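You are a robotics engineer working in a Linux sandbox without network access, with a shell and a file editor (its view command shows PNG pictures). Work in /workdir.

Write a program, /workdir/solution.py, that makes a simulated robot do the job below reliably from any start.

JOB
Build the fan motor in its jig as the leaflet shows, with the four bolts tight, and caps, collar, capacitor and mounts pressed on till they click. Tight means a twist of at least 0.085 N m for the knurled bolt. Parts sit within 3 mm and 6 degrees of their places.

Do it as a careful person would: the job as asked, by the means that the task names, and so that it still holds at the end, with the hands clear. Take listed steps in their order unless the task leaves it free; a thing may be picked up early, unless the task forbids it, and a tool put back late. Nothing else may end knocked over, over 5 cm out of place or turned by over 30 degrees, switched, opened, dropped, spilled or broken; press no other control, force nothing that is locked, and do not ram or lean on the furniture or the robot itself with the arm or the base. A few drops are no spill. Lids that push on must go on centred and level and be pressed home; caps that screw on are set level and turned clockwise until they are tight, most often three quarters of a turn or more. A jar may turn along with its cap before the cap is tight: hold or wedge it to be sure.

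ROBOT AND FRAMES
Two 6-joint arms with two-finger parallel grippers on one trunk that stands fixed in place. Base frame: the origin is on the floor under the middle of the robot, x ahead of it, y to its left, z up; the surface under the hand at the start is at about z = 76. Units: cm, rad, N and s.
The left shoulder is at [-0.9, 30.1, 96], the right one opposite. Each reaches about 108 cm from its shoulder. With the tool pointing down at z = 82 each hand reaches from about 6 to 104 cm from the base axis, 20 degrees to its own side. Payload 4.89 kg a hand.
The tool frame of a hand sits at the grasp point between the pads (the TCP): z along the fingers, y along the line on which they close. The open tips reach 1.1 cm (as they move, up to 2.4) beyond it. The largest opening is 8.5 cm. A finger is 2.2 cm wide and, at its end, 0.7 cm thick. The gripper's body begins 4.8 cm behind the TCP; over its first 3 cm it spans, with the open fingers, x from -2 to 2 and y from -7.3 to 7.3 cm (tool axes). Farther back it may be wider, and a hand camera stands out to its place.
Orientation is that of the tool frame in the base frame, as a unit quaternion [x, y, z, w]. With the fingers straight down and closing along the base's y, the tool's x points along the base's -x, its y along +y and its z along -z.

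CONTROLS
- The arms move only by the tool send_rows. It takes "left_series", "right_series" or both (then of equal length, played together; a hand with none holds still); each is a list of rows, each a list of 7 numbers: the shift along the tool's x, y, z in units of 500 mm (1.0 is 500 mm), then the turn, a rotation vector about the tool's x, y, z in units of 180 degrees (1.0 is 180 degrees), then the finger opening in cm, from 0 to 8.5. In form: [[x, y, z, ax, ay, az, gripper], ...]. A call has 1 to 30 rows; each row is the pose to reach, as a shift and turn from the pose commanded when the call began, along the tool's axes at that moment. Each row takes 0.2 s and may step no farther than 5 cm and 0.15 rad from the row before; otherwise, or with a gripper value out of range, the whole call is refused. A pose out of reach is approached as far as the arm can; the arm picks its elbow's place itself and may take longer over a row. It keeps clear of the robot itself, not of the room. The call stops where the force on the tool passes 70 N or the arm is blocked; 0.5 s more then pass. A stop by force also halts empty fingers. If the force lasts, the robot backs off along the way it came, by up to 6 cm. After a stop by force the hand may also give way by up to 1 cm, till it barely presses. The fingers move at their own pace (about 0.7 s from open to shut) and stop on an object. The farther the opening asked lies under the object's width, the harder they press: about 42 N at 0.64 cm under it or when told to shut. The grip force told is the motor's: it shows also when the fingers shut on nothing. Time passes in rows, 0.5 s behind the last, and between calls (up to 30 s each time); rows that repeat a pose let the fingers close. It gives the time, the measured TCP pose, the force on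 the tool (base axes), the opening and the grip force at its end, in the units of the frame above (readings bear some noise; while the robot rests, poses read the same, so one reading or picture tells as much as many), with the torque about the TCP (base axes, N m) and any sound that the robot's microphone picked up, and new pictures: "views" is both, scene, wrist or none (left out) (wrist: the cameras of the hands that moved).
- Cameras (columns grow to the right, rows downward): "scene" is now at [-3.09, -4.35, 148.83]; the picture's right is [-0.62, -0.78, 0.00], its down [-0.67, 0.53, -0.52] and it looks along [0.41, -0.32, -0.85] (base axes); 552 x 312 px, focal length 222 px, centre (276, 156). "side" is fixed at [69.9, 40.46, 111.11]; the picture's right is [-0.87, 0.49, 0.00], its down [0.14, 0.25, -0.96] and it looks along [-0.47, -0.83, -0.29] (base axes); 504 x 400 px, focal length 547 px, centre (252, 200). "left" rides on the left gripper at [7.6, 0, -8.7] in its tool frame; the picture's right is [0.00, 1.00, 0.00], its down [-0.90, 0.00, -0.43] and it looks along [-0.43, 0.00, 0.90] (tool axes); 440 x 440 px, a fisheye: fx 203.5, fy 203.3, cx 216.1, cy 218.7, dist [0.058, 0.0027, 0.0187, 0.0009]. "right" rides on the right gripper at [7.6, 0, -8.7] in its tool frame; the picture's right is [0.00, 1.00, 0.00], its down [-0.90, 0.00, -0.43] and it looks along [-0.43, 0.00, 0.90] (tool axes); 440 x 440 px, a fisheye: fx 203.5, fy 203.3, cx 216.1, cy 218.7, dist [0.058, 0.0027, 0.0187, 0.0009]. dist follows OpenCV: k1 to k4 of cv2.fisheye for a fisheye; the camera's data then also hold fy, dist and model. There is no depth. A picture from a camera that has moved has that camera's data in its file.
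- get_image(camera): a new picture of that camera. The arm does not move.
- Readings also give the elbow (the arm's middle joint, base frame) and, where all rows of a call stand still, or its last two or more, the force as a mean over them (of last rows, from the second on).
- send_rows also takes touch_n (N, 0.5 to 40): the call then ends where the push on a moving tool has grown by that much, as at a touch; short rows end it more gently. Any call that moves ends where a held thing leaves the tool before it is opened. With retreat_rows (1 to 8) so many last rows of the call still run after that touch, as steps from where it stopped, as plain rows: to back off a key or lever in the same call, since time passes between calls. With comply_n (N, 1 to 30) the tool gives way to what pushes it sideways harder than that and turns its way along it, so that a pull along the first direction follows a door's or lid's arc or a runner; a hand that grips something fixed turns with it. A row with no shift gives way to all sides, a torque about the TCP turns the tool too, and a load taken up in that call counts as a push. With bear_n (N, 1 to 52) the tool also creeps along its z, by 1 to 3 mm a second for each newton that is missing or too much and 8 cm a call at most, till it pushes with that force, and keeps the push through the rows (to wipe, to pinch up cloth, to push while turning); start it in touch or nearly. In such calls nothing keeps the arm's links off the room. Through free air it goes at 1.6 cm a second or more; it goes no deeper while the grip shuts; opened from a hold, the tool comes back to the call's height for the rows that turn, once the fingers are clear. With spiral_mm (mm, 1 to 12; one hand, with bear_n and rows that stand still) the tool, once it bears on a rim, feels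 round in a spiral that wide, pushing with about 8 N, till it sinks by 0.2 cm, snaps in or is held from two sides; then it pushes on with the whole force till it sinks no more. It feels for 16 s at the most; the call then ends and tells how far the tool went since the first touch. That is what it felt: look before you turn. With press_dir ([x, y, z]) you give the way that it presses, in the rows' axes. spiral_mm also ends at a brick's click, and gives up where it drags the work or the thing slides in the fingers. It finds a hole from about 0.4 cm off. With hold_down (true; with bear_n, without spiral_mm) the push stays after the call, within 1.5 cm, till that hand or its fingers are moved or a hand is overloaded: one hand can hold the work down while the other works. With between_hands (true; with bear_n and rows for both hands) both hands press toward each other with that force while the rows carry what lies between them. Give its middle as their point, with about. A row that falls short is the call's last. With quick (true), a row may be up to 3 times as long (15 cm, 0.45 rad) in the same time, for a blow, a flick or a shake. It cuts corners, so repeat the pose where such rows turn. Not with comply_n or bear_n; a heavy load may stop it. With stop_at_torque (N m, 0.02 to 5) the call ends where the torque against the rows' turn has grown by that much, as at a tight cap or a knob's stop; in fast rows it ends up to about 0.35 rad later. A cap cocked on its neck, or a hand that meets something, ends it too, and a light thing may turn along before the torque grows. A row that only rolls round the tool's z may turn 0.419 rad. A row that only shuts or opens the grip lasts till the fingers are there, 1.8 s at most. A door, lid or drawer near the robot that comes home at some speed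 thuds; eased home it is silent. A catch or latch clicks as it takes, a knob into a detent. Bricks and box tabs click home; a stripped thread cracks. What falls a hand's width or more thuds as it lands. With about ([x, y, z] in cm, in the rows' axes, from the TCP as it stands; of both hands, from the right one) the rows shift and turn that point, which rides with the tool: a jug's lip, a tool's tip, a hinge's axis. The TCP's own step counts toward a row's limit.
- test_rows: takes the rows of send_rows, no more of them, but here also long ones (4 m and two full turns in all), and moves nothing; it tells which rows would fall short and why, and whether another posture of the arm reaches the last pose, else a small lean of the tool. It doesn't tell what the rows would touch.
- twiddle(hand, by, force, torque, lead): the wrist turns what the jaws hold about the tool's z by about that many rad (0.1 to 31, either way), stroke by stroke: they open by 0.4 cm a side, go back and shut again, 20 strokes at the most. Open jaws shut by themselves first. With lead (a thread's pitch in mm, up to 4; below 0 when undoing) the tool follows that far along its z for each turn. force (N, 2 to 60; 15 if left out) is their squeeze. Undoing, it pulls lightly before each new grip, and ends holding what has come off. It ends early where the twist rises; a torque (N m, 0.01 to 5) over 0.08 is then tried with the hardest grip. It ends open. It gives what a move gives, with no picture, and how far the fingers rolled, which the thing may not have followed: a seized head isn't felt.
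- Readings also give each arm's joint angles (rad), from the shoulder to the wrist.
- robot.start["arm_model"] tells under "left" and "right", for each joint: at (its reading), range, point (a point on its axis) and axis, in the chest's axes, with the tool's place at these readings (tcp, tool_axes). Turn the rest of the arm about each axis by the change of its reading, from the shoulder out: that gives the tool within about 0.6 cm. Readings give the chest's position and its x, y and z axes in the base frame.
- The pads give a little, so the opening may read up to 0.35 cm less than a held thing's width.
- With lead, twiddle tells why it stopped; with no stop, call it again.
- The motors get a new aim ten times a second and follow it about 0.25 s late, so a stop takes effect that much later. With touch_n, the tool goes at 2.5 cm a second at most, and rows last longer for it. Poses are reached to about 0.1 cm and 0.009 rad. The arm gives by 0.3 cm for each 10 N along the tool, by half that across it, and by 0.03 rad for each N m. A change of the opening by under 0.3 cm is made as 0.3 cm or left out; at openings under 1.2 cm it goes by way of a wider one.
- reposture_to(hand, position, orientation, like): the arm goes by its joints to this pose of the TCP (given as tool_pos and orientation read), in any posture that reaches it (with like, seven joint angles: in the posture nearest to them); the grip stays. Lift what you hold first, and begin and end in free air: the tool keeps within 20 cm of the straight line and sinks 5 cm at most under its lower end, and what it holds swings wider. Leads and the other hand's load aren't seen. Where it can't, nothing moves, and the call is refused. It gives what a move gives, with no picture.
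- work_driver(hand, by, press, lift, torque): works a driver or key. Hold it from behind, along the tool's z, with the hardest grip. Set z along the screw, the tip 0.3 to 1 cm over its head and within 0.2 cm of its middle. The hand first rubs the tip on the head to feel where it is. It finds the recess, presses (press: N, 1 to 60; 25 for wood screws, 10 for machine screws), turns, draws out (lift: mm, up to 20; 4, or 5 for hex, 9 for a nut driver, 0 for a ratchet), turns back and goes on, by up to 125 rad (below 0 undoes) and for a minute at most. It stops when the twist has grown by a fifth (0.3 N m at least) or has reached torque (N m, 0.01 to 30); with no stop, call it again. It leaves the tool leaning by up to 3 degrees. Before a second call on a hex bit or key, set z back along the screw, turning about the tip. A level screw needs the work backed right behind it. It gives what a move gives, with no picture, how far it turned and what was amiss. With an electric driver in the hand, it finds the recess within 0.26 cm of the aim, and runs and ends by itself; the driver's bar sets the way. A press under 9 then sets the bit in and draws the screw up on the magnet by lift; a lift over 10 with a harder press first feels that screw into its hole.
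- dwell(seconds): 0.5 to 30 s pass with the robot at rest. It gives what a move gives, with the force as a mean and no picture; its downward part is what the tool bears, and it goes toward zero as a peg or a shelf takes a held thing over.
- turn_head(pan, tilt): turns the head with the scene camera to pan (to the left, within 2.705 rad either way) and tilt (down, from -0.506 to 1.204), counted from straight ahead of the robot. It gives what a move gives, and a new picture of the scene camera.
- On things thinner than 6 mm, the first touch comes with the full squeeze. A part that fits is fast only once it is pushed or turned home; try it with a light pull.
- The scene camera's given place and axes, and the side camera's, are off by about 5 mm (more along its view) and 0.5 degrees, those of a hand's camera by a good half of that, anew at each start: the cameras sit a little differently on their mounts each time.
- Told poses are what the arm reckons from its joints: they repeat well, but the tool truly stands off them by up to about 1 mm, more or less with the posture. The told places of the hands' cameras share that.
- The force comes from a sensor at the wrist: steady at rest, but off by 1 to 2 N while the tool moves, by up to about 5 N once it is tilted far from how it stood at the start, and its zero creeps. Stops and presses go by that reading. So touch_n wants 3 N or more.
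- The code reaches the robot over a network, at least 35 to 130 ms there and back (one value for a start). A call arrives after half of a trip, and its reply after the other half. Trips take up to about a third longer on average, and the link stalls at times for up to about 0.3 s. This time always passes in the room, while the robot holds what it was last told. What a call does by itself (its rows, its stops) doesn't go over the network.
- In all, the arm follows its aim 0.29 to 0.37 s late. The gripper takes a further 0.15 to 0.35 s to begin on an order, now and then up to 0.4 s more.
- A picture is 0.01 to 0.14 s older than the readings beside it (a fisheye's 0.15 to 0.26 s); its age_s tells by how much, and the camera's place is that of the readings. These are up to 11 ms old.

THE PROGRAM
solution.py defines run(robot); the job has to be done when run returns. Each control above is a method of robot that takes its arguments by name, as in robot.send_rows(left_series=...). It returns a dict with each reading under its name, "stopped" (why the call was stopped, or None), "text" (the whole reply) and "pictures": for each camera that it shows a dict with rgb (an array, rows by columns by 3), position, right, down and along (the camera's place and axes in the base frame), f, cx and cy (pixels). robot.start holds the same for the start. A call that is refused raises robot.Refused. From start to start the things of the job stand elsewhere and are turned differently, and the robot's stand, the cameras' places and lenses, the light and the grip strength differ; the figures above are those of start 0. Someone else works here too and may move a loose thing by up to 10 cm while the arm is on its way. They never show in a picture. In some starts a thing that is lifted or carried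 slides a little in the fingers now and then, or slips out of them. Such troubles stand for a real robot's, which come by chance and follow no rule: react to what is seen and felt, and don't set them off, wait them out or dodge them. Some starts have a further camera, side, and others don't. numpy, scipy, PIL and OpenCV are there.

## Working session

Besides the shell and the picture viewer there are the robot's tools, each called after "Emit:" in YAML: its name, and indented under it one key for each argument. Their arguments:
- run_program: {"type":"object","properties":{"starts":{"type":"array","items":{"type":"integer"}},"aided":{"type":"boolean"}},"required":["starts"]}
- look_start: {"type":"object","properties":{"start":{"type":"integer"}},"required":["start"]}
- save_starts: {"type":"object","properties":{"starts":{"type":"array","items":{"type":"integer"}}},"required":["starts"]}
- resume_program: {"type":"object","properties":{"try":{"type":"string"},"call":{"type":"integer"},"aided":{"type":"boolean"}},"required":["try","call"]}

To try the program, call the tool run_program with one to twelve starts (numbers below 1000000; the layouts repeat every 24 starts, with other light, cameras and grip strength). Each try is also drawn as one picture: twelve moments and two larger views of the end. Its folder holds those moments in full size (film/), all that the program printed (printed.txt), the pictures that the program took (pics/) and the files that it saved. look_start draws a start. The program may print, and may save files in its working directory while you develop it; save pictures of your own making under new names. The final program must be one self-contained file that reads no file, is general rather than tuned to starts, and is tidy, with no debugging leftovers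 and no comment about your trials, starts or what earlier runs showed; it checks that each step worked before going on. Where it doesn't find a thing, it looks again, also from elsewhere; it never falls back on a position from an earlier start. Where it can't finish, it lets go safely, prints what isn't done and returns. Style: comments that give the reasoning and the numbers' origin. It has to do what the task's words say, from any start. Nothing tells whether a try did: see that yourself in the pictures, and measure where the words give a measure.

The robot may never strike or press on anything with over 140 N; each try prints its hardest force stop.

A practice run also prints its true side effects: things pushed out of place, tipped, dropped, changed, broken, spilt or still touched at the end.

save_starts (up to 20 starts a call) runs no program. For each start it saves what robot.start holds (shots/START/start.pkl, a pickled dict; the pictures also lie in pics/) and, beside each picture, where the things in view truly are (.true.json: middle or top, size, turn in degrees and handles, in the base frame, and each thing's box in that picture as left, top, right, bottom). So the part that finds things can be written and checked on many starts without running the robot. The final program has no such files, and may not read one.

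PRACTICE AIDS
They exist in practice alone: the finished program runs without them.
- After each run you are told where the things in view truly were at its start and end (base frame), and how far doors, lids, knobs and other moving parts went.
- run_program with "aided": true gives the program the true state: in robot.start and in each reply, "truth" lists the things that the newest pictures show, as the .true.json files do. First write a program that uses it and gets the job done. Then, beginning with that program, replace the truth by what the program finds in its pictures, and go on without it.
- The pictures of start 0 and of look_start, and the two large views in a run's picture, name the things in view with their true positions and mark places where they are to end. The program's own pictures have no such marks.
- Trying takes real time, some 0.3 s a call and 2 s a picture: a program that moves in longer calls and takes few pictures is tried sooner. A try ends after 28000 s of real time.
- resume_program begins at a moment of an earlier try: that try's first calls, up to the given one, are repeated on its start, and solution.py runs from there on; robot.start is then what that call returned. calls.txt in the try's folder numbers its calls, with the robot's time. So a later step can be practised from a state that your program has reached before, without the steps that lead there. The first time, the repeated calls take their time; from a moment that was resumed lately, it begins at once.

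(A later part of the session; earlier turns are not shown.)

Emit:
run_program:
  starts: [172,188,192,193,195,199,203,204,206,208,209,211]

```text
start 172: the program ran to its end; ended at 1384 s after 482 calls; force stops 0; side effects: none; picture: runs/039_start172/film.png
truly, at the start (base frame, cm): sleeve bearing middle [64.8, 1.3, 77.9], turned 86.0 degrees; felt ring middle [57.6, 21.6, 78.3], turned -45.0 degrees; stator middle [65.5, 38.3, 78.9], turned -37.0 degrees; rotor middle [51.8, 41.9, 82.3], turned -57.0 degrees; nylon spacer middle [40.0, 23.9, 76.5], turned -45.0 degrees; fibre washer middle [60.1, 14.1, 78.1], turned -45.0 degrees; front bracket middle [88.6, 10.5, 78.7], turned -74.0 degrees; sleeve bearing middle [60.7, 29.5, 77.9], turned 42.0 degrees; felt ring middle [53.4, 25.8, 78.3], turned -45.0 degrees; black bearing cap middle [55.9, 31.3, 77.7], turned 125.0 degrees; knurled bolt middle [84.7, -5.1, 80.3], turned -45.0 degrees; knurled bolt middle [87.9, -1.9, 80.3], turned -45.0 degrees; knurled bolt middle [91.0, 1.2, 80.3], turned -45.0 degrees; knurled bolt middle [94.2, 4.4, 80.3], turned -45.0 degrees; brass bearing cap middle [65.5, 11.7, 77.7], turned 100.0 degrees; shaft collar middle [64.4, 25.4, 77.6], turned 94.0 degrees
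truly, at the end (base frame, cm): sleeve bearing middle [64.7, 1.4, 77.9], turned 86.0 degrees; felt ring middle [72.2, 19.0, 80.1], turned -56.0 degrees; stator middle [72.2, 19.0, 82.4], turned -44.0 degrees; rotor middle [72.2, 19.0, 83.9], turned -15.0 degrees; nylon spacer middle [66.5, 34.0, 77.7], turned 63.0 degrees; fibre washer middle [59.9, 14.2, 78.1], turned -44.0 degrees; front bracket middle [88.4, 11.0, 78.7], turned -73.0 degrees; sleeve bearing middle [72.2, 19.0, 79.9], turned 43.0 degrees; felt ring middle [53.0, 25.8, 78.3], turned -44.0 degrees; black bearing cap middle [72.2, 19.0, 80.3], turned 125.0 degrees; knurled bolt middle [84.7, -4.7, 80.3], turned -44.0 degrees; knurled bolt middle [87.9, -1.5, 80.3], turned -44.0 degrees; knurled bolt middle [91.0, 1.7, 80.3], turned -44.0 degrees; knurled bolt middle [94.1, 4.9, 80.3], turned -44.0 degrees; brass bearing cap middle [65.3, 11.9, 77.7], turned 101.0 degrees; shaft collar middle [64.1, 25.5, 77.6], turned 94.0 degrees
193 Trying again: the nylon spacer does not go down to its place.
225 Trying again: the nylon spacer does not go down to its place.
257 Trying again: the nylon spacer does not go down to its place.
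304 Trying again: the nylon spacer does not go down to its place.
336 Trying again: the nylon spacer does not go down to its place.
369 Trying again: the nylon spacer does not go down to its place.
416 Trying again: the nylon spacer does not go down to its place.
448 Trying again: the nylon spacer does not go down to its place.
480 Stopped: the nylon spacer does not go down to its place.
482 Not fitted: nylon spacer, fibre washer, front bracket, sleeve bearing, bolt, bolt, bolt, bolt, felt ring, brass cap, collar, capacitor, rubber mount, rubber mount.

start 188: the program ran to its end; ended at 1665 s after 672 calls; force stops 0; side effects: none; picture: runs/039_start188/film.png
truly, at the start (base frame, cm): sleeve bearing middle [58.9, 16.2, 77.9], turned -21.0 degrees; felt ring middle [64.7, 7.4, 78.3], turned -45.0 degrees; stator middle [61.1, 31.2, 77.9], turned -83.0 degrees; rotor middle [76.2, 22.1, 82.3], turned -62.0 degrees; nylon spacer middle [54.9, 15.4, 77.7], turned 73.0 degrees; fibre washer middle [67.2, 0.0, 78.1], turned -45.0 degrees; front bracket middle [97.1, -1.1, 78.2], turned 129.0 degrees; sleeve bearing middle [59.3, 20.5, 77.9], turned 159.0 degrees; felt ring middle [60.5, 11.7, 78.3], turned -45.0 degrees; black bearing cap middle [52.9, 4.3, 77.4], turned 125.0 degrees; knurled bolt middle [91.7, -19.3, 80.3], turned -45.0 degrees; knurled bolt middle [94.9, -16.1, 80.3], turned -45.0 degrees; knurled bolt middle [98.1, -12.9, 80.3], turned -45.0 degrees; knurled bolt middle [101.3, -9.7, 80.3], turned -45.0 degrees; brass bearing cap middle [70.8, 6.3, 77.7], turned 13.0 degrees; shaft collar middle [81.5, -3.0, 77.6], turned 178.0 degrees
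truly, at the end (base frame, cm): sleeve bearing middle [79.6, 4.6, 79.9], turned -36.0 degrees; felt ring middle [79.6, 4.6, 80.1], turned -9.0 degrees; stator middle [79.6, 4.6, 82.4], turned -135.0 degrees; rotor middle [79.7, 4.6, 83.9], turned -89.0 degrees; nylon spacer middle [79.7, 4.6, 84.2], turned 37.0 degrees; fibre washer middle [79.7, 4.6, 84.8], turned -41.0 degrees; front bracket middle [79.7, 4.6, 84.4], turned 135.0 degrees; sleeve bearing middle [79.7, 4.6, 86.1], turned 116.0 degrees; felt ring middle [79.7, 4.6, 86.3], turned -65.0 degrees; black bearing cap middle [79.6, 4.6, 80.3], turned -179.0 degrees; knurled bolt middle [83.1, 4.6, 83.8], turned -39.0 degrees; knurled bolt middle [79.6, 8.1, 83.8], turned 8.0 degrees; knurled bolt middle [79.6, 1.1, 83.8], turned 35.0 degrees; knurled bolt middle [76.1, 4.6, 83.8], turned -36.0 degrees; brass bearing cap middle [79.7, 4.6, 86.5], turned -77.0 degrees; shaft collar middle [79.7, 4.6, 87.5], turned -62.0 degrees
672 The fan motor is built.

start 192: the program ran to its end; ended at 1336 s after 588 calls; force stops 0; side effects: none; picture: runs/039_start192/film.png
truly, at the start (base frame, cm): sleeve bearing middle [24.9, -24.0, 76.7], turned 131.0 degrees; felt ring middle [36.0, -25.5, 78.3], turned -90.0 degrees; stator middle [48.5, -4.5, 77.7], turned 5.0 degrees; rotor middle [49.0, -22.9, 83.5], turned -90.0 degrees; nylon spacer middle [36.6, -15.3, 77.7], turned -151.0 degrees; fibre washer middle [32.5, -32.5, 78.1], turned -90.0 degrees; front bracket middle [51.1, -49.8, 78.7], turned -158.0 degrees; sleeve bearing middle [27.1, -11.9, 77.9], turned -159.0 degrees; felt ring middle [36.0, -19.5, 78.3], turned -90.0 degrees; black bearing cap middle [37.3, -31.0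, 77.7], turned -162.0 degrees; knurled bolt middle [36.2, -63.5, 80.3], turned -90.0 degrees; knurled bolt middle [40.7, -63.5, 80.3], turned -90.0 degrees; knurled bolt middle [45.2, -63.5, 80.3], turned -90.0 degrees; knurled bolt middle [49.7, -63.5, 80.3], turned -90.0 degrees; brass bearing cap middle [27.4, -50.5, 77.7], turned -109.0 degrees; shaft collar middle [43.2, -25.0, 77.6], turned -137.0 degrees
truly, at the end (base frame, cm): sleeve bearing middle [44.5, -38.0, 79.9], turned 175.0 degrees; felt ring middle [44.5, -38.0, 80.1], turned -112.0 degrees; stator middle [44.5, -37.9, 82.4], turned -90.0 degrees; rotor middle [44.5, -38.0, 83.9], turned -120.0 degrees; nylon spacer middle [44.5, -37.9, 84.2], turned 163.0 degrees; fibre washer middle [44.4, -37.9, 84.8], turned -75.0 degrees; front bracket middle [44.5, -37.9, 84.4], turned -90.0 degrees; sleeve bearing middle [44.5, -38.0, 86.1], turned 171.0 degrees; felt ring middle [44.5, -38.0, 86.3], turned -108.0 degrees; black bearing cap middle [44.5, -38.0, 80.3], turned -147.0 degrees; knurled bolt middle [46.9, -40.4, 83.8], turned -123.0 degrees; knurled bolt middle [46.9, -35.5, 83.8], turned -62.0 degrees; knurled bolt middle [42.0, -40.4, 83.8], turned -101.0 degrees; knurled bolt middle [42.0, -35.5, 83.8], turned -20.0 degrees; brass bearing cap middle [44.5, -37.9, 86.5], turned -169.0 degrees; shaft collar middle [44.5, -38.0, 87.5], turned -167.0 degrees
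399 Trying again: the fingers shut to 2.80 cm on the felt ring.
588 The fan motor is built.

start 193: the program ran to its end; ended at 1608 s after 707 calls; force stops 1, the hardest at 70 N; side effects: none; picture: runs/039_start193/film.png
truly, at the start (base frame, cm): sleeve bearing middle [57.3, 4.9, 77.9], turned 46.0 degrees; felt ring middle [50.6, 7.4, 78.3], turned -45.0 degrees; stator middle [41.8, 30.3, 77.7], turned 85.0 degrees; rotor middle [53.0, 29.7, 83.5], turned -75.0 degrees; nylon spacer middle [42.1, 10.7, 77.7], turned 140.0 degrees; fibre washer middle [53.0, 0.0, 78.1], turned -45.0 degrees; front bracket middle [85.5, -1.8, 78.1], turned -99.0 degrees; sleeve bearing middle [45.0, -0.6, 77.9], turned 78.0 degrees; felt ring middle [46.3, 11.7, 78.3], turned -45.0 degrees; black bearing cap middle [56.4, -9.5, 77.7], turned 131.0 degrees; knurled bolt middle [77.6, -19.3, 80.3], turned -45.0 degrees; knurled bolt middle [80.8, -16.1, 80.3], turned -45.0 degrees; knurled bolt middle [84.0, -12.9, 80.3], turned -45.0 degrees; knurled bolt middle [87.2, -9.7, 80.3], turned -45.0 degrees; brass bearing cap middle [61.1, -17.9, 77.5], turned -52.0 degrees; shaft collar middle [76.0, -9.0, 77.6], turned -177.0 degrees
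truly, at the end (base frame, cm): felt ring middle [65.5, 4.6, 80.1], turned -77.0 degrees; stator middle [65.4, 4.7, 82.4], turned 45.0 degrees; rotor middle [65.5, 4.7, 83.9], turned -76.0 degrees; front bracket middle [65.5, 4.7, 84.4], turned -45.0 degrees; black bearing cap middle [65.4, 4.6, 80.3], turned 130.0 degrees; knurled bolt middle [68.9, 4.6, 83.8], turned -91.0 degrees; knurled bolt middle [65.4, 8.1, 83.8], turned -12.0 degrees; knurled bolt middle [65.4, 1.2, 83.8], turned -76.0 degrees; knurled bolt middle [62.0, 4.7, 83.8], turned 9.0 degrees; brass bearing cap middle [65.5, 4.7, 86.5], turned -22.0 degrees; shaft collar middle [65.5, 4.7, 87.5], turned -146.0 degrees; round capacitor middle [69.5, 8.7, 81.4], turned 100.0 degrees; rubber mount middle [61.6, 8.5, 79.9], turned -124.0 degrees; rubber mount middle [69.2, 0.8, 79.9], turned -122.0 degrees
219 Trying again: stopped in row 1 (right hand): the held thing left the tool; the commanded pose is now the measured one.
299 Trying again: the sleeve bearing is loose or too high (3.25 cm).
309 Trying again: stopped in row 4 (right hand): the force on the tool passed its limit at 70 N (the readings are from after the stop); the commanded pose is now the measured one.
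567 Trying again: the capacitor has moved.
573 Trying again: the capacitor is no longer where it was seen.
602 Trying again: stopped in row 2 (right hand): the held thing left the tool; the commanded pose is now the measured one.
707 The fan motor is built.

start 195: the program ran to its end; ended at 1403 s after 602 calls; force stops 0; side effects: none; picture: runs/039_start195/film.png
truly, at the start (base frame, cm): sleeve bearing middle [58.1, 11.3, 77.9], turned 148.0 degrees; felt ring middle [50.6, 14.5, 78.3], turned -45.0 degrees; stator middle [59.4, 23.2, 78.9], turned 55.0 degrees; rotor middle [50.9, 34.5, 83.5], turned 70.0 degrees; nylon spacer middle [56.6, -1.8, 77.7], turned -92.0 degrees; fibre washer middle [53.0, 7.1, 78.1], turned -45.0 degrees; front bracket middle [77.7, 6.0, 78.7], turned 23.0 degrees; sleeve bearing middle [45.5, 26.2, 77.9], turned 108.0 degrees; felt ring middle [46.3, 18.7, 78.3], turned -45.0 degrees; black bearing cap middle [34.9, 24.3, 77.1], turned 130.0 degrees; knurled bolt middle [77.6, -12.2, 80.3], turned -45.0 degrees; knurled bolt middle [80.8, -9.0, 80.3], turned -45.0 degrees; knurled bolt middle [84.0, -5.8, 80.3], turned -45.0 degrees; knurled bolt middle [87.2, -2.7, 80.3], turned -45.0 degrees; brass bearing cap middle [46.7, 7.8, 77.7], turned 160.0 degrees; shaft collar middle [71.5, -19.3, 77.6], turned -88.0 degrees
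truly, at the end (base frame, cm): sleeve bearing middle [65.5, 11.7, 79.9], turned -137.0 degrees; felt ring middle [65.5, 11.7, 80.1], turned -75.0 degrees; stator middle [65.5, 11.7, 82.4], turned 45.0 degrees; rotor middle [65.5, 11.7, 83.9], turned 55.0 degrees; nylon spacer middle [65.5, 11.7, 84.2], turned -77.0 degrees; fibre washer middle [65.6, 11.7, 84.8], turned -45.0 degrees; front bracket middle [65.5, 11.7, 84.4], turned -45.0 degrees; sleeve bearing middle [65.5, 11.7, 86.1], turned 46.0 degrees; felt ring middle [65.5, 11.7, 86.3], turned -37.0 degrees; black bearing cap middle [65.4, 11.7, 80.3], turned -66.0 degrees; knurled bolt middle [68.9, 11.6, 83.8], turned 42.0 degrees; knurled bolt middle [65.5, 15.1, 83.8], turned 2.0 degrees; knurled bolt middle [65.4, 8.2, 83.8], turned -57.0 degrees; knurled bolt middle [62.0, 11.7, 83.8], turned 7.0 degrees; brass bearing cap middle [65.5, 11.7, 86.5], turned 160.0 degrees; shaft collar middle [65.5, 11.7, 87.5], turned -28.0 degrees
602 The fan motor is built.

start 199: the program ran to its end; ended at 2168 s after 929 calls; force stops 0; side effects: none; picture: runs/039_start199/film.png
truly, at the start (base frame, cm): sleeve bearing middle [53.4, 2.9, 77.9], turned 81.0 degrees; felt ring middle [54.1, -3.2, 78.3], turned -45.0 degrees; stator middle [60.1, 5.7, 78.9], turned -45.0 degrees; rotor middle [56.2, 14.1, 83.5], turned 32.0 degrees; nylon spacer middle [62.0, -18.1, 77.7], turned 26.0 degrees; fibre washer middle [56.6, -10.6, 78.1], turned -45.0 degrees; front bracket middle [84.3, -13.5, 78.7], turned -25.0 degrees; sleeve bearing middle [43.6, 0.7, 77.9], turned 130.0 degrees; felt ring middle [49.9, 1.1, 78.3], turned -45.0 degrees; black bearing cap middle [52.0, -8.0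, 77.7], turned 55.0 degrees; knurled bolt middle [81.2, -29.8, 80.3], turned -45.0 degrees; knurled bolt middle [84.3, -26.7, 80.3], turned -45.0 degrees; knurled bolt middle [87.5, -23.5, 80.3], turned -45.0 degrees; knurled bolt middle [90.7, -20.3, 80.3], turned -45.0 degrees; brass bearing cap middle [67.4, -17.3, 77.7], turned -42.0 degrees; shaft collar middle [61.0, -10.1, 77.6], turned 120.0 degrees
truly, at the end (base frame, cm): sleeve bearing middle [69.0, -5.9, 79.9], turned 96.0 degrees; felt ring middle [69.0, -5.9, 80.1], turned -60.0 degrees; stator middle [69.0, -6.0, 82.4], turned -45.0 degrees; rotor middle [69.0, -6.0, 83.9], turned 30.0 degrees; nylon spacer middle [69.1, -6.0, 84.2], turned 8.0 degrees; fibre washer middle [69.1, -5.9, 84.8], turned -44.0 degrees; front bracket middle [69.0, -6.0, 84.4], turned 44.0 degrees; sleeve bearing middle [69.0, -6.0, 86.1], turned 68.0 degrees; felt ring middle [69.0, -6.0, 86.3], turned -14.0 degrees; black bearing cap middle [69.0, -6.0, 80.3], turned 10.0 degrees; knurled bolt middle [72.5, -6.0, 83.8], turned -107.0 degrees; knurled bolt middle [69.0, -2.5, 83.8], turned 122.0 degrees; knurled bolt middle [69.0, -9.4, 83.8], turned 87.0 degrees; knurled bolt middle [65.5, -5.9, 83.8], turned -139.0 degrees; brass bearing cap middle [69.0, -6.0, 86.5], turned -57.0 degrees; shaft collar middle [69.0, -6.0, 87.5], turned 135.0 degrees
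295 Not set aside there: the bolt does not go down to its place.
301 Trying again: the bolt does not go down to its place.
348 Trying again: stopped in row 3 (right hand): the held thing left the tool; the commanded pose is now the measured one.
377 Trying again: stopped in row 3 (right hand): the held thing left the tool; the commanded pose is now the measured one.
407 Trying again: stopped in row 6 (right hand): the held thing left the tool; the commanded pose is now the measured one.
426 Trying again: the bolt is no longer where it was seen.
455 Trying again: stopped in row 14 (right hand): the held thing left the tool; the commanded pose is now the measured one.
485 Trying again: stopped in row 5 (right hand): the held thing left the tool; the commanded pose is now the measured one.
575 Trying again: stopped in row 5 (right hand): the held thing left the tool; the commanded pose is now the measured one.
617 Trying again: the bolt has moved.
929 The fan motor is built.

start 203: the program ran to its end; ended at 1486 s after 625 calls; force stops 0; side effects: none; picture: runs/039_start203/film.png
truly, at the start (base frame, cm): sleeve bearing middle [59.3, 12.8, 77.9], turned 168.0 degrees; felt ring middle [64.7, 0.4, 78.3], turned -45.0 degrees; stator middle [62.2, 24.8, 78.3], turned -54.0 degrees; rotor middle [85.1, 7.0, 82.3], turned -39.0 degrees; nylon spacer middle [66.7, 9.4, 77.7], turned -80.0 degrees; fibre washer middle [67.2, -7.0, 78.1], turned -45.0 degrees; front bracket middle [95.3, -13.9, 78.7], turned -145.0 degrees; sleeve bearing middle [55.1, 15.5, 76.7], turned 151.0 degrees; felt ring middle [60.5, 4.6, 78.3], turned -45.0 degrees; black bearing cap middle [53.8, -1.2, 77.7], turned 81.0 degrees; knurled bolt middle [91.8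, -26.3, 80.3], turned -45.0 degrees; knurled bolt middle [94.9, -23.1, 80.3], turned -45.0 degrees; knurled bolt middle [98.1, -19.9, 80.3], turned -45.0 degrees; knurled bolt middle [101.3, -16.8, 80.3], turned -45.0 degrees; brass bearing cap middle [68.7, -15.5, 77.7], turned 15.0 degrees; shaft collar middle [90.7, -19.6, 77.6], turned -135.0 degrees
truly, at the end (base frame, cm): sleeve bearing middle [79.6, -2.5, 79.9], turned 137.0 degrees; felt ring middle [79.5, -2.5, 80.1], turned -66.0 degrees; stator middle [79.6, -2.5, 82.4], turned -135.0 degrees; rotor middle [79.6, -2.5, 83.9], turned 41.0 degrees; nylon spacer middle [79.5, -2.5, 84.2], turned -76.0 degrees; fibre washer middle [79.6, -2.5, 84.8], turned -34.0 degrees; front bracket middle [79.6, -2.5, 84.4], turned -45.0 degrees; sleeve bearing middle [79.6, -2.5, 86.1], turned 156.0 degrees; felt ring middle [79.6, -2.5, 86.3], turned -87.0 degrees; black bearing cap middle [79.6, -2.5, 80.3], turned 96.0 degrees; knurled bolt middle [83.0, -2.5, 83.8], turned -74.0 degrees; knurled bolt middle [79.6, 1.0, 83.8], turned -78.0 degrees; knurled bolt middle [79.6, -5.9, 83.8], turned 21.0 degrees; knurled bolt middle [76.1, -2.5, 83.8], turned -25.0 degrees; brass bearing cap middle [79.6, -2.5, 86.5], turned -16.0 degrees; shaft collar middle [79.6, -2.5, 87.5], turned -150.0 degrees
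518 Trying again: stopped in row 3 (right hand): the held thing left the tool; the commanded pose is now the measured one.
625 The fan motor is built.

start 204: the program ran to its end; ended at 1525 s after 622 calls; force stops 0; side effects: none; picture: runs/039_start204/film.png
truly, at the start (base frame, cm): sleeve bearing middle [69.2, 12.6, 77.9], turned -140.0 degrees; felt ring middle [61.2, 11.0, 78.3], turned -45.0 degrees; stator middle [60.1, 35.0, 78.5], turned 145.0 degrees; rotor middle [68.4, 28.5, 83.5], turned -164.0 degrees; nylon spacer middle [62.4, 14.8, 77.7], turned -20.0 degrees; fibre washer middle [63.6, 3.5, 78.1], turned -45.0 degrees; front bracket middle [88.4, 0.0, 78.7], turned -45.0 degrees; sleeve bearing middle [60.3, 22.8, 77.9], turned -11.0 degrees; felt ring middle [56.9, 15.2, 78.3], turned -45.0 degrees; black bearing cap middle [52.7, 25.4, 77.7], turned 155.0 degrees; knurled bolt middle [88.2, -15.7, 80.3], turned -45.0 degrees; knurled bolt middle [91.4, -12.6, 80.3], turned -45.0 degrees; knurled bolt middle [94.6, -9.4, 80.3], turned -45.0 degrees; knurled bolt middle [97.8, -6.2, 80.3], turned -45.0 degrees; brass bearing cap middle [77.9, -6.4, 77.7], turned 0.0 degrees; shaft collar middle [66.6, 16.8, 77.6], turned -43.0 degrees
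truly, at the end (base frame, cm): sleeve bearing middle [76.1, 8.2, 79.9], turned -35.0 degrees; felt ring middle [76.1, 8.2, 80.1], turned -46.0 degrees; stator middle [76.1, 8.2, 82.4], turned 134.0 degrees; rotor middle [76.1, 8.1, 83.9], turned -168.0 degrees; nylon spacer middle [76.1, 8.1, 84.2], turned -18.0 degrees; front bracket middle [76.1, 8.2, 84.4], turned -136.0 degrees; sleeve bearing middle [76.1, 8.1, 86.1], turned -46.0 degrees; felt ring middle [76.1, 8.2, 86.3], turned -76.0 degrees; black bearing cap middle [76.0, 8.2, 80.3], turned 170.0 degrees; knurled bolt middle [79.5, 8.1, 83.8], turned -34.0 degrees; knurled bolt middle [76.1, 11.6, 83.8], turned -95.0 degrees; knurled bolt middle [76.0, 4.7, 83.8], turned 18.0 degrees; knurled bolt middle [72.6, 8.2, 83.8], turned -73.0 degrees; brass bearing cap middle [76.1, 8.2, 86.5], turned 0.0 degrees; shaft collar middle [76.1, 8.1, 87.5], turned -42.0 degrees; round capacitor middle [80.2, 12.2, 81.4], turned 117.0 degrees
622 The fan motor is built.

start 206: the program ran to its end; ended at 1467 s after 568 calls; force stops 0; side effects: none; picture: runs/039_start206/film.png
truly, at the start (base frame, cm): sleeve bearing middle [69.3, -7.1, 77.9], turned -39.0 degrees; felt ring middle [76.0, 14.5, 78.3], turned -90.0 degrees; stator middle [93.2, 25.9, 78.9], turned 91.0 degrees; rotor middle [87.0, 31.7, 82.3], turned 85.0 degrees; nylon spacer middle [67.6, 26.1, 77.7], turned -110.0 degrees; fibre washer middle [72.5, 7.5, 78.1], turned -90.0 degrees; front bracket middle [91.8, -11.9, 78.7], turned -92.0 degrees; sleeve bearing middle [69.3, 8.9, 77.9], turned 149.0 degrees; felt ring middle [76.0, 20.5, 78.3], turned -90.0 degrees; black bearing cap middle [73.6, 29.2,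 77.7], turned -13.0 degrees; knurled bolt middle [76.2, -23.5, 80.3], turned -90.0 degrees; knurled bolt middle [80.7, -23.5, 80.3], turned -90.0 degrees; knurled bolt middle [85.2, -23.5, 80.3], turned -90.0 degrees; knurled bolt middle [89.7, -23.5, 80.3], turned -90.0 degrees; brass bearing cap middle [68.5, 15.7, 77.7], turned 31.0 degrees; shaft collar middle [80.5, -17.0, 77.6], turned -15.0 degrees
truly, at the end (base frame, cm): sleeve bearing middle [84.5, 2.0, 86.1], turned -6.0 degrees; felt ring middle [84.5, 2.0, 80.1], turned -115.0 degrees; stator middle [84.5, 2.0, 82.4], turned 90.0 degrees; rotor middle [84.6, 2.0, 83.9], turned 23.0 degrees; nylon spacer middle [84.6, 2.0, 84.2], turned -65.0 degrees; fibre washer middle [84.5, 2.0, 84.8], turned -97.0 degrees; front bracket middle [84.5, 2.0, 84.4], turned 0.0 degrees; sleeve bearing middle [84.5, 2.0, 79.9], turned 164.0 degrees; felt ring middle [84.5, 2.0, 86.3], turned -122.0 degrees; black bearing cap middle [84.5, 2.0, 80.3], turned -163.0 degrees; knurled bolt middle [87.0, -0.5, 83.8], turned -84.0 degrees; knurled bolt middle [86.9, 4.4, 83.8], turned 147.0 degrees; knurled bolt middle [82.1, -0.5, 83.8], turned -112.0 degrees; knurled bolt middle [82.0, 4.4, 83.8], turned -14.0 degrees; brass bearing cap middle [84.5, 2.0, 86.5], turned -13.0 degrees; shaft collar middle [84.6, 2.0, 87.5], turned -15.0 degrees
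93 Trying again: the black cap has moved.
97 Trying again: the black cap is no longer where it was seen.
568 The fan motor is built.

start 208: the program ran to its end; ended at 1444 s after 640 calls; force stops 0; side effects: none; picture: runs/039_start208/film.png
truly, at the start (base frame, cm): sleeve bearing middle [40.8, 25.5, 76.7], turned -12.0 degrees; felt ring middle [54.1, 11.0, 78.3], turned -45.0 degrees; stator middle [64.8, 23.1, 78.9], turned 162.0 degrees; rotor middle [59.4, 29.3, 83.5], turned 41.0 degrees; nylon spacer middle [52.3, -0.1, 77.7], turned 125.0 degrees; fibre washer middle [56.6, 3.5, 78.1], turned -45.0 degrees; front bracket middle [83.0, 2.7, 78.7], turned 91.0 degrees; sleeve bearing middle [70.6, -0.4, 77.9], turned -60.0 degrees; felt ring middle [49.9, 15.2, 78.3], turned -45.0 degrees; black bearing cap middle [44.6, 7.3, 77.7], turned -77.0 degrees; knurled bolt middle [81.1, -15.7, 80.3], turned -45.0 degrees; knurled bolt middle [84.3, -12.6, 80.3], turned -45.0 degrees; knurled bolt middle [87.5, -9.4, 80.3], turned -45.0 degrees; knurled bolt middle [90.7, -6.2, 80.3], turned -45.0 degrees; brass bearing cap middle [75.3, -19.7, 77.7], turned -10.0 degrees; shaft collar middle [57.9, -3.7, 77.6], turned -81.0 degrees
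truly, at the end (base frame, cm): sleeve bearing middle [69.0, 8.2, 86.1], turned -100.0 degrees; felt ring middle [69.0, 8.1, 80.1], turned -28.0 degrees; stator middle [68.9, 8.2, 82.4], turned 135.0 degrees; rotor middle [69.0, 8.2, 83.9], turned -4.0 degrees; nylon spacer middle [69.0, 8.2, 84.2], turned 2.0 degrees; fibre washer middle [69.0, 8.1, 84.8], turned -46.0 degrees; front bracket middle [68.9, 8.1, 84.4], turned 135.0 degrees; sleeve bearing middle [69.0, 8.2, 79.9], turned -46.0 degrees; felt ring middle [68.9, 8.2, 86.3], turned -33.0 degrees; black bearing cap middle [68.9, 8.1, 80.3], turned -125.0 degrees; knurled bolt middle [72.4, 8.1, 83.8], turned -5.0 degrees; knurled bolt middle [68.9, 11.6, 83.8], turned -33.0 degrees; knurled bolt middle [68.9, 4.7, 83.8], turned -47.0 degrees; knurled bolt middle [65.4, 8.2, 83.8], turned 120.0 degrees; brass bearing cap middle [68.9, 8.1, 86.5], turned 65.0 degrees; shaft collar middle [69.0, 8.2, 87.5], turned -67.0 degrees
153 Trying again: the nylon spacer is no longer where it was seen.
181 Trying again: stopped in row 7 (right hand): the held thing left the tool; the commanded pose is now the measured one.
268 Trying again: stopped in row 1 (right hand): the held thing left the tool; the commanded pose is now the measured one.
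429 Trying again: stopped in row 5 (right hand): the held thing left the tool; the commanded pose is now the measured one.
640 The fan motor is built.

start 209: the program ran to its end; ended at 1424 s after 591 calls; force stops 0; side effects: none; picture: runs/039_start209/film.png
truly, at the start (base frame, cm): sleeve bearing middle [41.2, 24.4, 76.7], turned 45.0 degrees; felt ring middle [61.2, 18.0, 78.3], turned -45.0 degrees; stator middle [70.7, 32.1, 78.9], turned 39.0 degrees; rotor middle [55.0, 41.2, 82.3], turned 59.0 degrees; nylon spacer middle [67.5, 21.4, 77.7], turned 172.0 degrees; fibre washer middle [63.6, 10.6, 78.1], turned -45.0 degrees; front bracket middle [90.2, 4.9, 78.7], turned -85.0 degrees; sleeve bearing middle [61.9, 30.1, 77.9], turned -165.0 degrees; felt ring middle [56.9, 22.3, 78.3], turned -45.0 degrees; black bearing cap middle [51.7, 17.2, 77.7], turned 98.0 degrees; knurled bolt middle [88.2, -8.7, 80.3], turned -45.0 degrees; knurled bolt middle [91.4, -5.5, 80.3], turned -45.0 degrees; knurled bolt middle [94.6, -2.3, 80.3], turned -45.0 degrees; knurled bolt middle [97.8, 0.9, 80.3], turned -45.0 degrees; brass bearing cap middle [84.5, -2.3, 77.7], turned 166.0 degrees; shaft collar middle [85.5, -13.1, 77.6], turned 32.0 degrees
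truly, at the end (base frame, cm): sleeve bearing middle [76.0, 15.1, 86.1], turned -108.0 degrees; felt ring middle [76.1, 15.2, 80.1], turned -61.0 degrees; stator middle [76.1, 15.2, 82.4], turned 45.0 degrees; rotor middle [76.1, 15.2, 83.9], turned -17.0 degrees; fibre washer middle [76.1, 15.1, 84.8], turned -45.0 degrees; front bracket middle [76.0, 15.1, 84.4], turned -45.0 degrees; sleeve bearing middle [76.1, 15.2, 79.9], turned 164.0 degrees; felt ring middle [76.0, 15.2, 86.3], turned -42.0 degrees; black bearing cap middle [76.0, 15.2, 80.3], turned 127.0 degrees; knurled bolt middle [79.5, 15.2, 83.8], turned -15.0 degrees; knurled bolt middle [76.1, 18.7, 83.8], turned -68.0 degrees; knurled bolt middle [76.0, 11.7, 83.8], turned -106.0 degrees; knurled bolt middle [72.6, 15.2, 83.8], turned -65.0 degrees; brass bearing cap middle [76.0, 15.1, 86.5], turned 150.0 degrees; shaft collar middle [76.1, 15.2, 87.5], turned 62.0 degrees; round capacitor middle [80.2, 19.3, 81.4], turned -21.0 degrees
157 Trying again: the capacitor has been moved.
591 The fan motor is built.

start 211: the program ran to its end; ended at 1269 s after 546 calls; force stops 0; side effects: none; picture: runs/039_start211/film.png
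truly, at the start (base frame, cm): sleeve bearing middle [59.0, -10.3, 77.9], turned 103.0 degrees; felt ring middle [50.6, 7.4, 78.3], turned -45.0 degrees; stator middle [59.8, 23.5, 78.9], turned -61.0 degrees; rotor middle [51.6, 30.7, 83.5], turned -104.0 degrees; nylon spacer middle [44.1, 7.4, 77.7], turned -44.0 degrees; fibre washer middle [53.0, 0.0, 78.1], turned -45.0 degrees; front bracket middle [76.2, -0.4, 78.7], turned -42.0 degrees; sleeve bearing middle [54.8, 4.2, 77.9], turned 19.0 degrees; felt ring middle [46.3, 11.7, 78.3], turned -45.0 degrees; black bearing cap middle [53.5, 14.9, 77.7], turned -169.0 degrees; knurled bolt middle [77.6, -19.3, 80.3], turned -45.0 degrees; knurled bolt middle [80.8, -16.1, 80.3], turned -45.0 degrees; knurled bolt middle [84.0, -12.9, 80.3], turned -45.0 degrees; knurled bolt middle [87.2, -9.7, 80.3], turned -45.0 degrees; brass bearing cap middle [68.7, -8.1, 77.7], turned -9.0 degrees; shaft collar middle [60.2, -1.1, 77.6], turned -59.0 degrees
truly, at the end (base frame, cm): sleeve bearing middle [65.4, 4.6, 86.1], turned 100.0 degrees; felt ring middle [65.4, 4.6, 80.1], turned -69.0 degrees; stator middle [65.4, 4.6, 82.4], turned -45.0 degrees; rotor middle [65.4, 4.6, 83.9], turned -105.0 degrees; nylon spacer middle [65.4, 4.6, 84.2], turned -92.0 degrees; fibre washer middle [65.5, 4.6, 84.8], turned -55.0 degrees; front bracket middle [65.3, 4.6, 84.4], turned -135.0 degrees; sleeve bearing middle [65.4, 4.6, 79.9], turned 35.0 degrees; felt ring middle [65.4, 4.6, 86.3], turned -16.0 degrees; black bearing cap middle [65.4, 4.6, 80.3], turned -169.0 degrees; knurled bolt middle [68.9, 4.6, 83.8], turned -106.0 degrees; knurled bolt middle [65.4, 8.1, 83.8], turned -21.0 degrees; knurled bolt middle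 [65.4, 1.1, 83.8], turned -86.0 degrees; knurled bolt middle [61.9, 4.6, 83.8], turned -127.0 degrees; brass bearing cap middle [65.3, 4.6, 86.5], turned -39.0 degrees; shaft collar middle [65.4, 4.6, 87.5], turned 16.0 degrees
458 Trying again: the fingers met something on their way to the capacitor.
546 The fan motor is built.
```

```bash
cd /workdir && cp -r src tmp/src_v2; tools/C 039_start172 158 194 170; echo; tools/C 039_start193 299 322 330; echo;  tools/C 039_start199 268 520 150 | grep -E "exam|pick| w |touch|STEP|thud"| sed 's/ send_rows {[^}]*}//; s/stopped in//; s/(right hand).*//'
```

```text
159 touch True tips [ 0.01 -0. 13.09] [ 0.14 -0.14 0.3 ] 0.0
160 STEP 5 nylon spacer real 753 cpu 27
164 exam nylon spacer [-19.75 26.65 -0.7 ] T0 s1.31 
164 pick left c0.7 L0/0 op1.0 held [-0.6 0. 0.5] to [0. 0. 6.5] T0
171 w 1.48 35.5 miss [ 0.01 0. -0.01]
174 touch True foot [ 0.03 -0.02 13.09] [0.5 0.07 1.2 ] 1.48
175 bear (10, 0) [-0.57 -0.04 13.59] [0.29 0.18 9.05] 1.48
177 touch True foot [ 0.07 -0.04 13.09] [ 0.57 -0.28 1.1 ] 1.48
178 send_rows {'bear_n': 10, 'spiral_mm': 3} the left tool went since the first touch: [-0.12, 0.23, 0.0]
178 bear (10, 3) [-0.42 0.18 13.58] [ 0.42 -0.25 7.52] 1.48
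180 touch True foot [ 0.17 0.13 13.08] [0. 0. 0.1] 1.48
181 send_rows {'bear_n': 10, 'spiral_mm': 4} the left tool went since the first touch: [-0.13, -0.04, -0.01]
181 bear (10, 4) [-0.55 0.16 13.57] [ 0.25 -0.35 7.66] 1.48
183 touch True foot [ 0.08 0.12 13.06] [ 0.07 -0.21 1.3 ] 1.48
184 send_rows {'bear_n': 10, 'spiral_mm': 4} the left tool went since the first touch: [-0.04, -0.05, 0.0]
184 bear (10, 4) [-0.58 0.08 13.57] [ 0.55 -0.28 7.61] 1.48
186 touch True foot [ 0.05 0.09 13.07] [ 0.56 -0.43 0.5 ] 1.48
191 touch False foot [ 6.77 15.05 -0.02] [ 0.42 -0.57 0.9 ] 1.48
193 PRINT Trying again: the nylon spacer does not go down to its place.

299 PRINT Trying again: the sleeve bearing is loose or too high (3.25 cm).
302 touch True tips [ 0.15 0.03 12.89] [ 0.21 -0.64 1.4 ] 1.0
309 send_rows {} stops so far: 1, the hardest at 70 N stopped in row 4 (right hand): the force on the tool passed its limit at 70 N (the readings are from after the stop)
309 push 45 0.25,0.09,3.12/-1,1,21/1.04 0.13,0.03,2.72/-1,1,28/1.09 0.08,0.04,2.20/-0,2,29/1.09 0.03,-0.00,1.68/-0,2,29/1.09 0.05,0.01,1.15/-1,2,29/1.09 -0.02,0.03,0.46/0,1,27/1.09
309 PRINT Trying again: stopped in row 4 (right hand): the force on the tool passed its limit at 70 N (the readings are from after the stop)
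312 touch True tips [ 0.06 -0.01 9.56] [0.07 0.35 1.7 ] 1.12
312 push 45
315 touch True tips [ 0.05 -0.01 9.57] [ 0.07 -0.35 2. ] 1.12
316 STEP 9 bolt real 1431 cpu 45
318 exam bolt [ 0.68 -25.46 3.15] T0 s1.21 
318 pick right c0.1 L0/0 op1.0 held [0. 0. 4.77] to [-2.45 -2.45 3.6 ] T0

268 touch True foot [-2.63 -2.48 8.19] [-0.21 0.64 1.6 ] 1.33
269 the right tool went since the first touch: [0.14, 0.0, -0.37]
271 touch True foot [-2.5 -2.61 7.83] [0.35 1.06 0.8 ] 1.33
272 the right tool went since the first touch: [-0.17, 0.25, -0.34]
274 touch True foot [-2.41 -2.43 7.47] [-0.64 0.35 1.4 ] 1.33
275 the right tool went since the first touch: [-0.25, -0.35, -0.27]
277 touch True foot [-2.82 -2.37 7.21] [-0.07 -0.21 1. ] 1.33
282 touch True foot [ 0.63 -25.51 3.69] [ 0.21 -0.07 1.1 ] 1.33
285 touch True foot [ 0.66 -25.53 3.68] [-0.57 -0.42 1.1 ] 1.33
286 the right tool went since the first touch: [-0.05, 0.21, -0.3]
288 touch True foot [ 0.79 -25.32 3.36] [-0.07 -0.35 0.6 ] 1.29
289 the right tool went since the first touch: [-0.31, 0.08, -0.36]
291 touch True foot [ 0.66 -25.07 3.01] [-0.35 0.21 0.4 ] 1.29
292 the right tool went since the first touch: [-0.23, 0.34, -0.43]
294 touch True foot [ 0.8 -24.64 2.59] [ 0.85 -0. 0.6 ] 1.29
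299 touch True foot [ 0.1 -15.04 -2.13] [0.28 0.42 1.3 ] 1.29
322 exam bolt [ 1.33 -13.77 0.68] T90 s1.04 
322 pick right c0.3 L0/0 op1.0 held [-4.98 0. -0.45] to [-16.62 -20.63 0.68] T90
328 w 1.33 29.1 miss [0. 0. 0.04]
331 touch False foot [-16.62 -20.63 0.69] [-0.49 1.2 2.6 ] 1.33
340 exam bolt [-15.02 -17.94 0.68] T90 s1.04 
340 pick right c4.3 L45/45 op1.0 held [3.45 0. 3.75] to [-2.45 -2.45 3.6 ] T0
346 w 1.33 29.2 miss [-0.02 0. 0. ]
347 heard: thud  row 3 
369 exam bolt [-15. -17.88 0.68] T90 s1.03 
369 pick right c4.9 L45/45 op1.0 held [3.45 0. 3.85] to [-2.45 -2.45 3.6 ] T0
375 w 1.33 32.4 miss [-0.01 0. 0.05]
376  row 3 
398 exam bolt [-17.21 -14.08 0.29] T66 s1.03 
398 pick right c2.9 L52/15 op1.0 held [0.69 0. 4.81] to [ 0.75 -25.5 0.1 ] T0
404 w 1.25 24.2 miss [ 0.03 0. -0.03]
406 heard: thud  row 6 
426 exam REFUTED bolt [-12.69 -14.19 0.68] T90 s1.10
446 exam bolt [ -7.72 -20.89 0.68] T90 s1.06 
446 pick right c1.6 L0/0 op1.0 held [ 2.92 0. -0.3 ] to [ 5.4 -15. 0.68] T90
452 w 0.31 32.5 miss [-0.02 0. 0.02]
476 exam bolt [ -0.3 -16.74 0.68] T90 s1.09 
476 pick right c0.5 L0/0 op1.0 held [ 5.58 0. -0.45] to [ 2.05 -20.35 0.68] T90
483 w 1.33 33.6 miss [0.02 0. 0.05]
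484  row 5 
506 exam bolt [ -0.55 -16.01 0.68] T90 s1.06 
506 pick right c1.1 L0/0 op1.0 held [-5.57 0. -0.3 ] to [ 4.68 -12.33 0.68] T90
512 w 1.33 33.3 miss [-0.05 0. -0.01]
515 touch False foot [ 4.66 -12.29 0.67] [-0.28 0.57 0.4 ] 1.33
```

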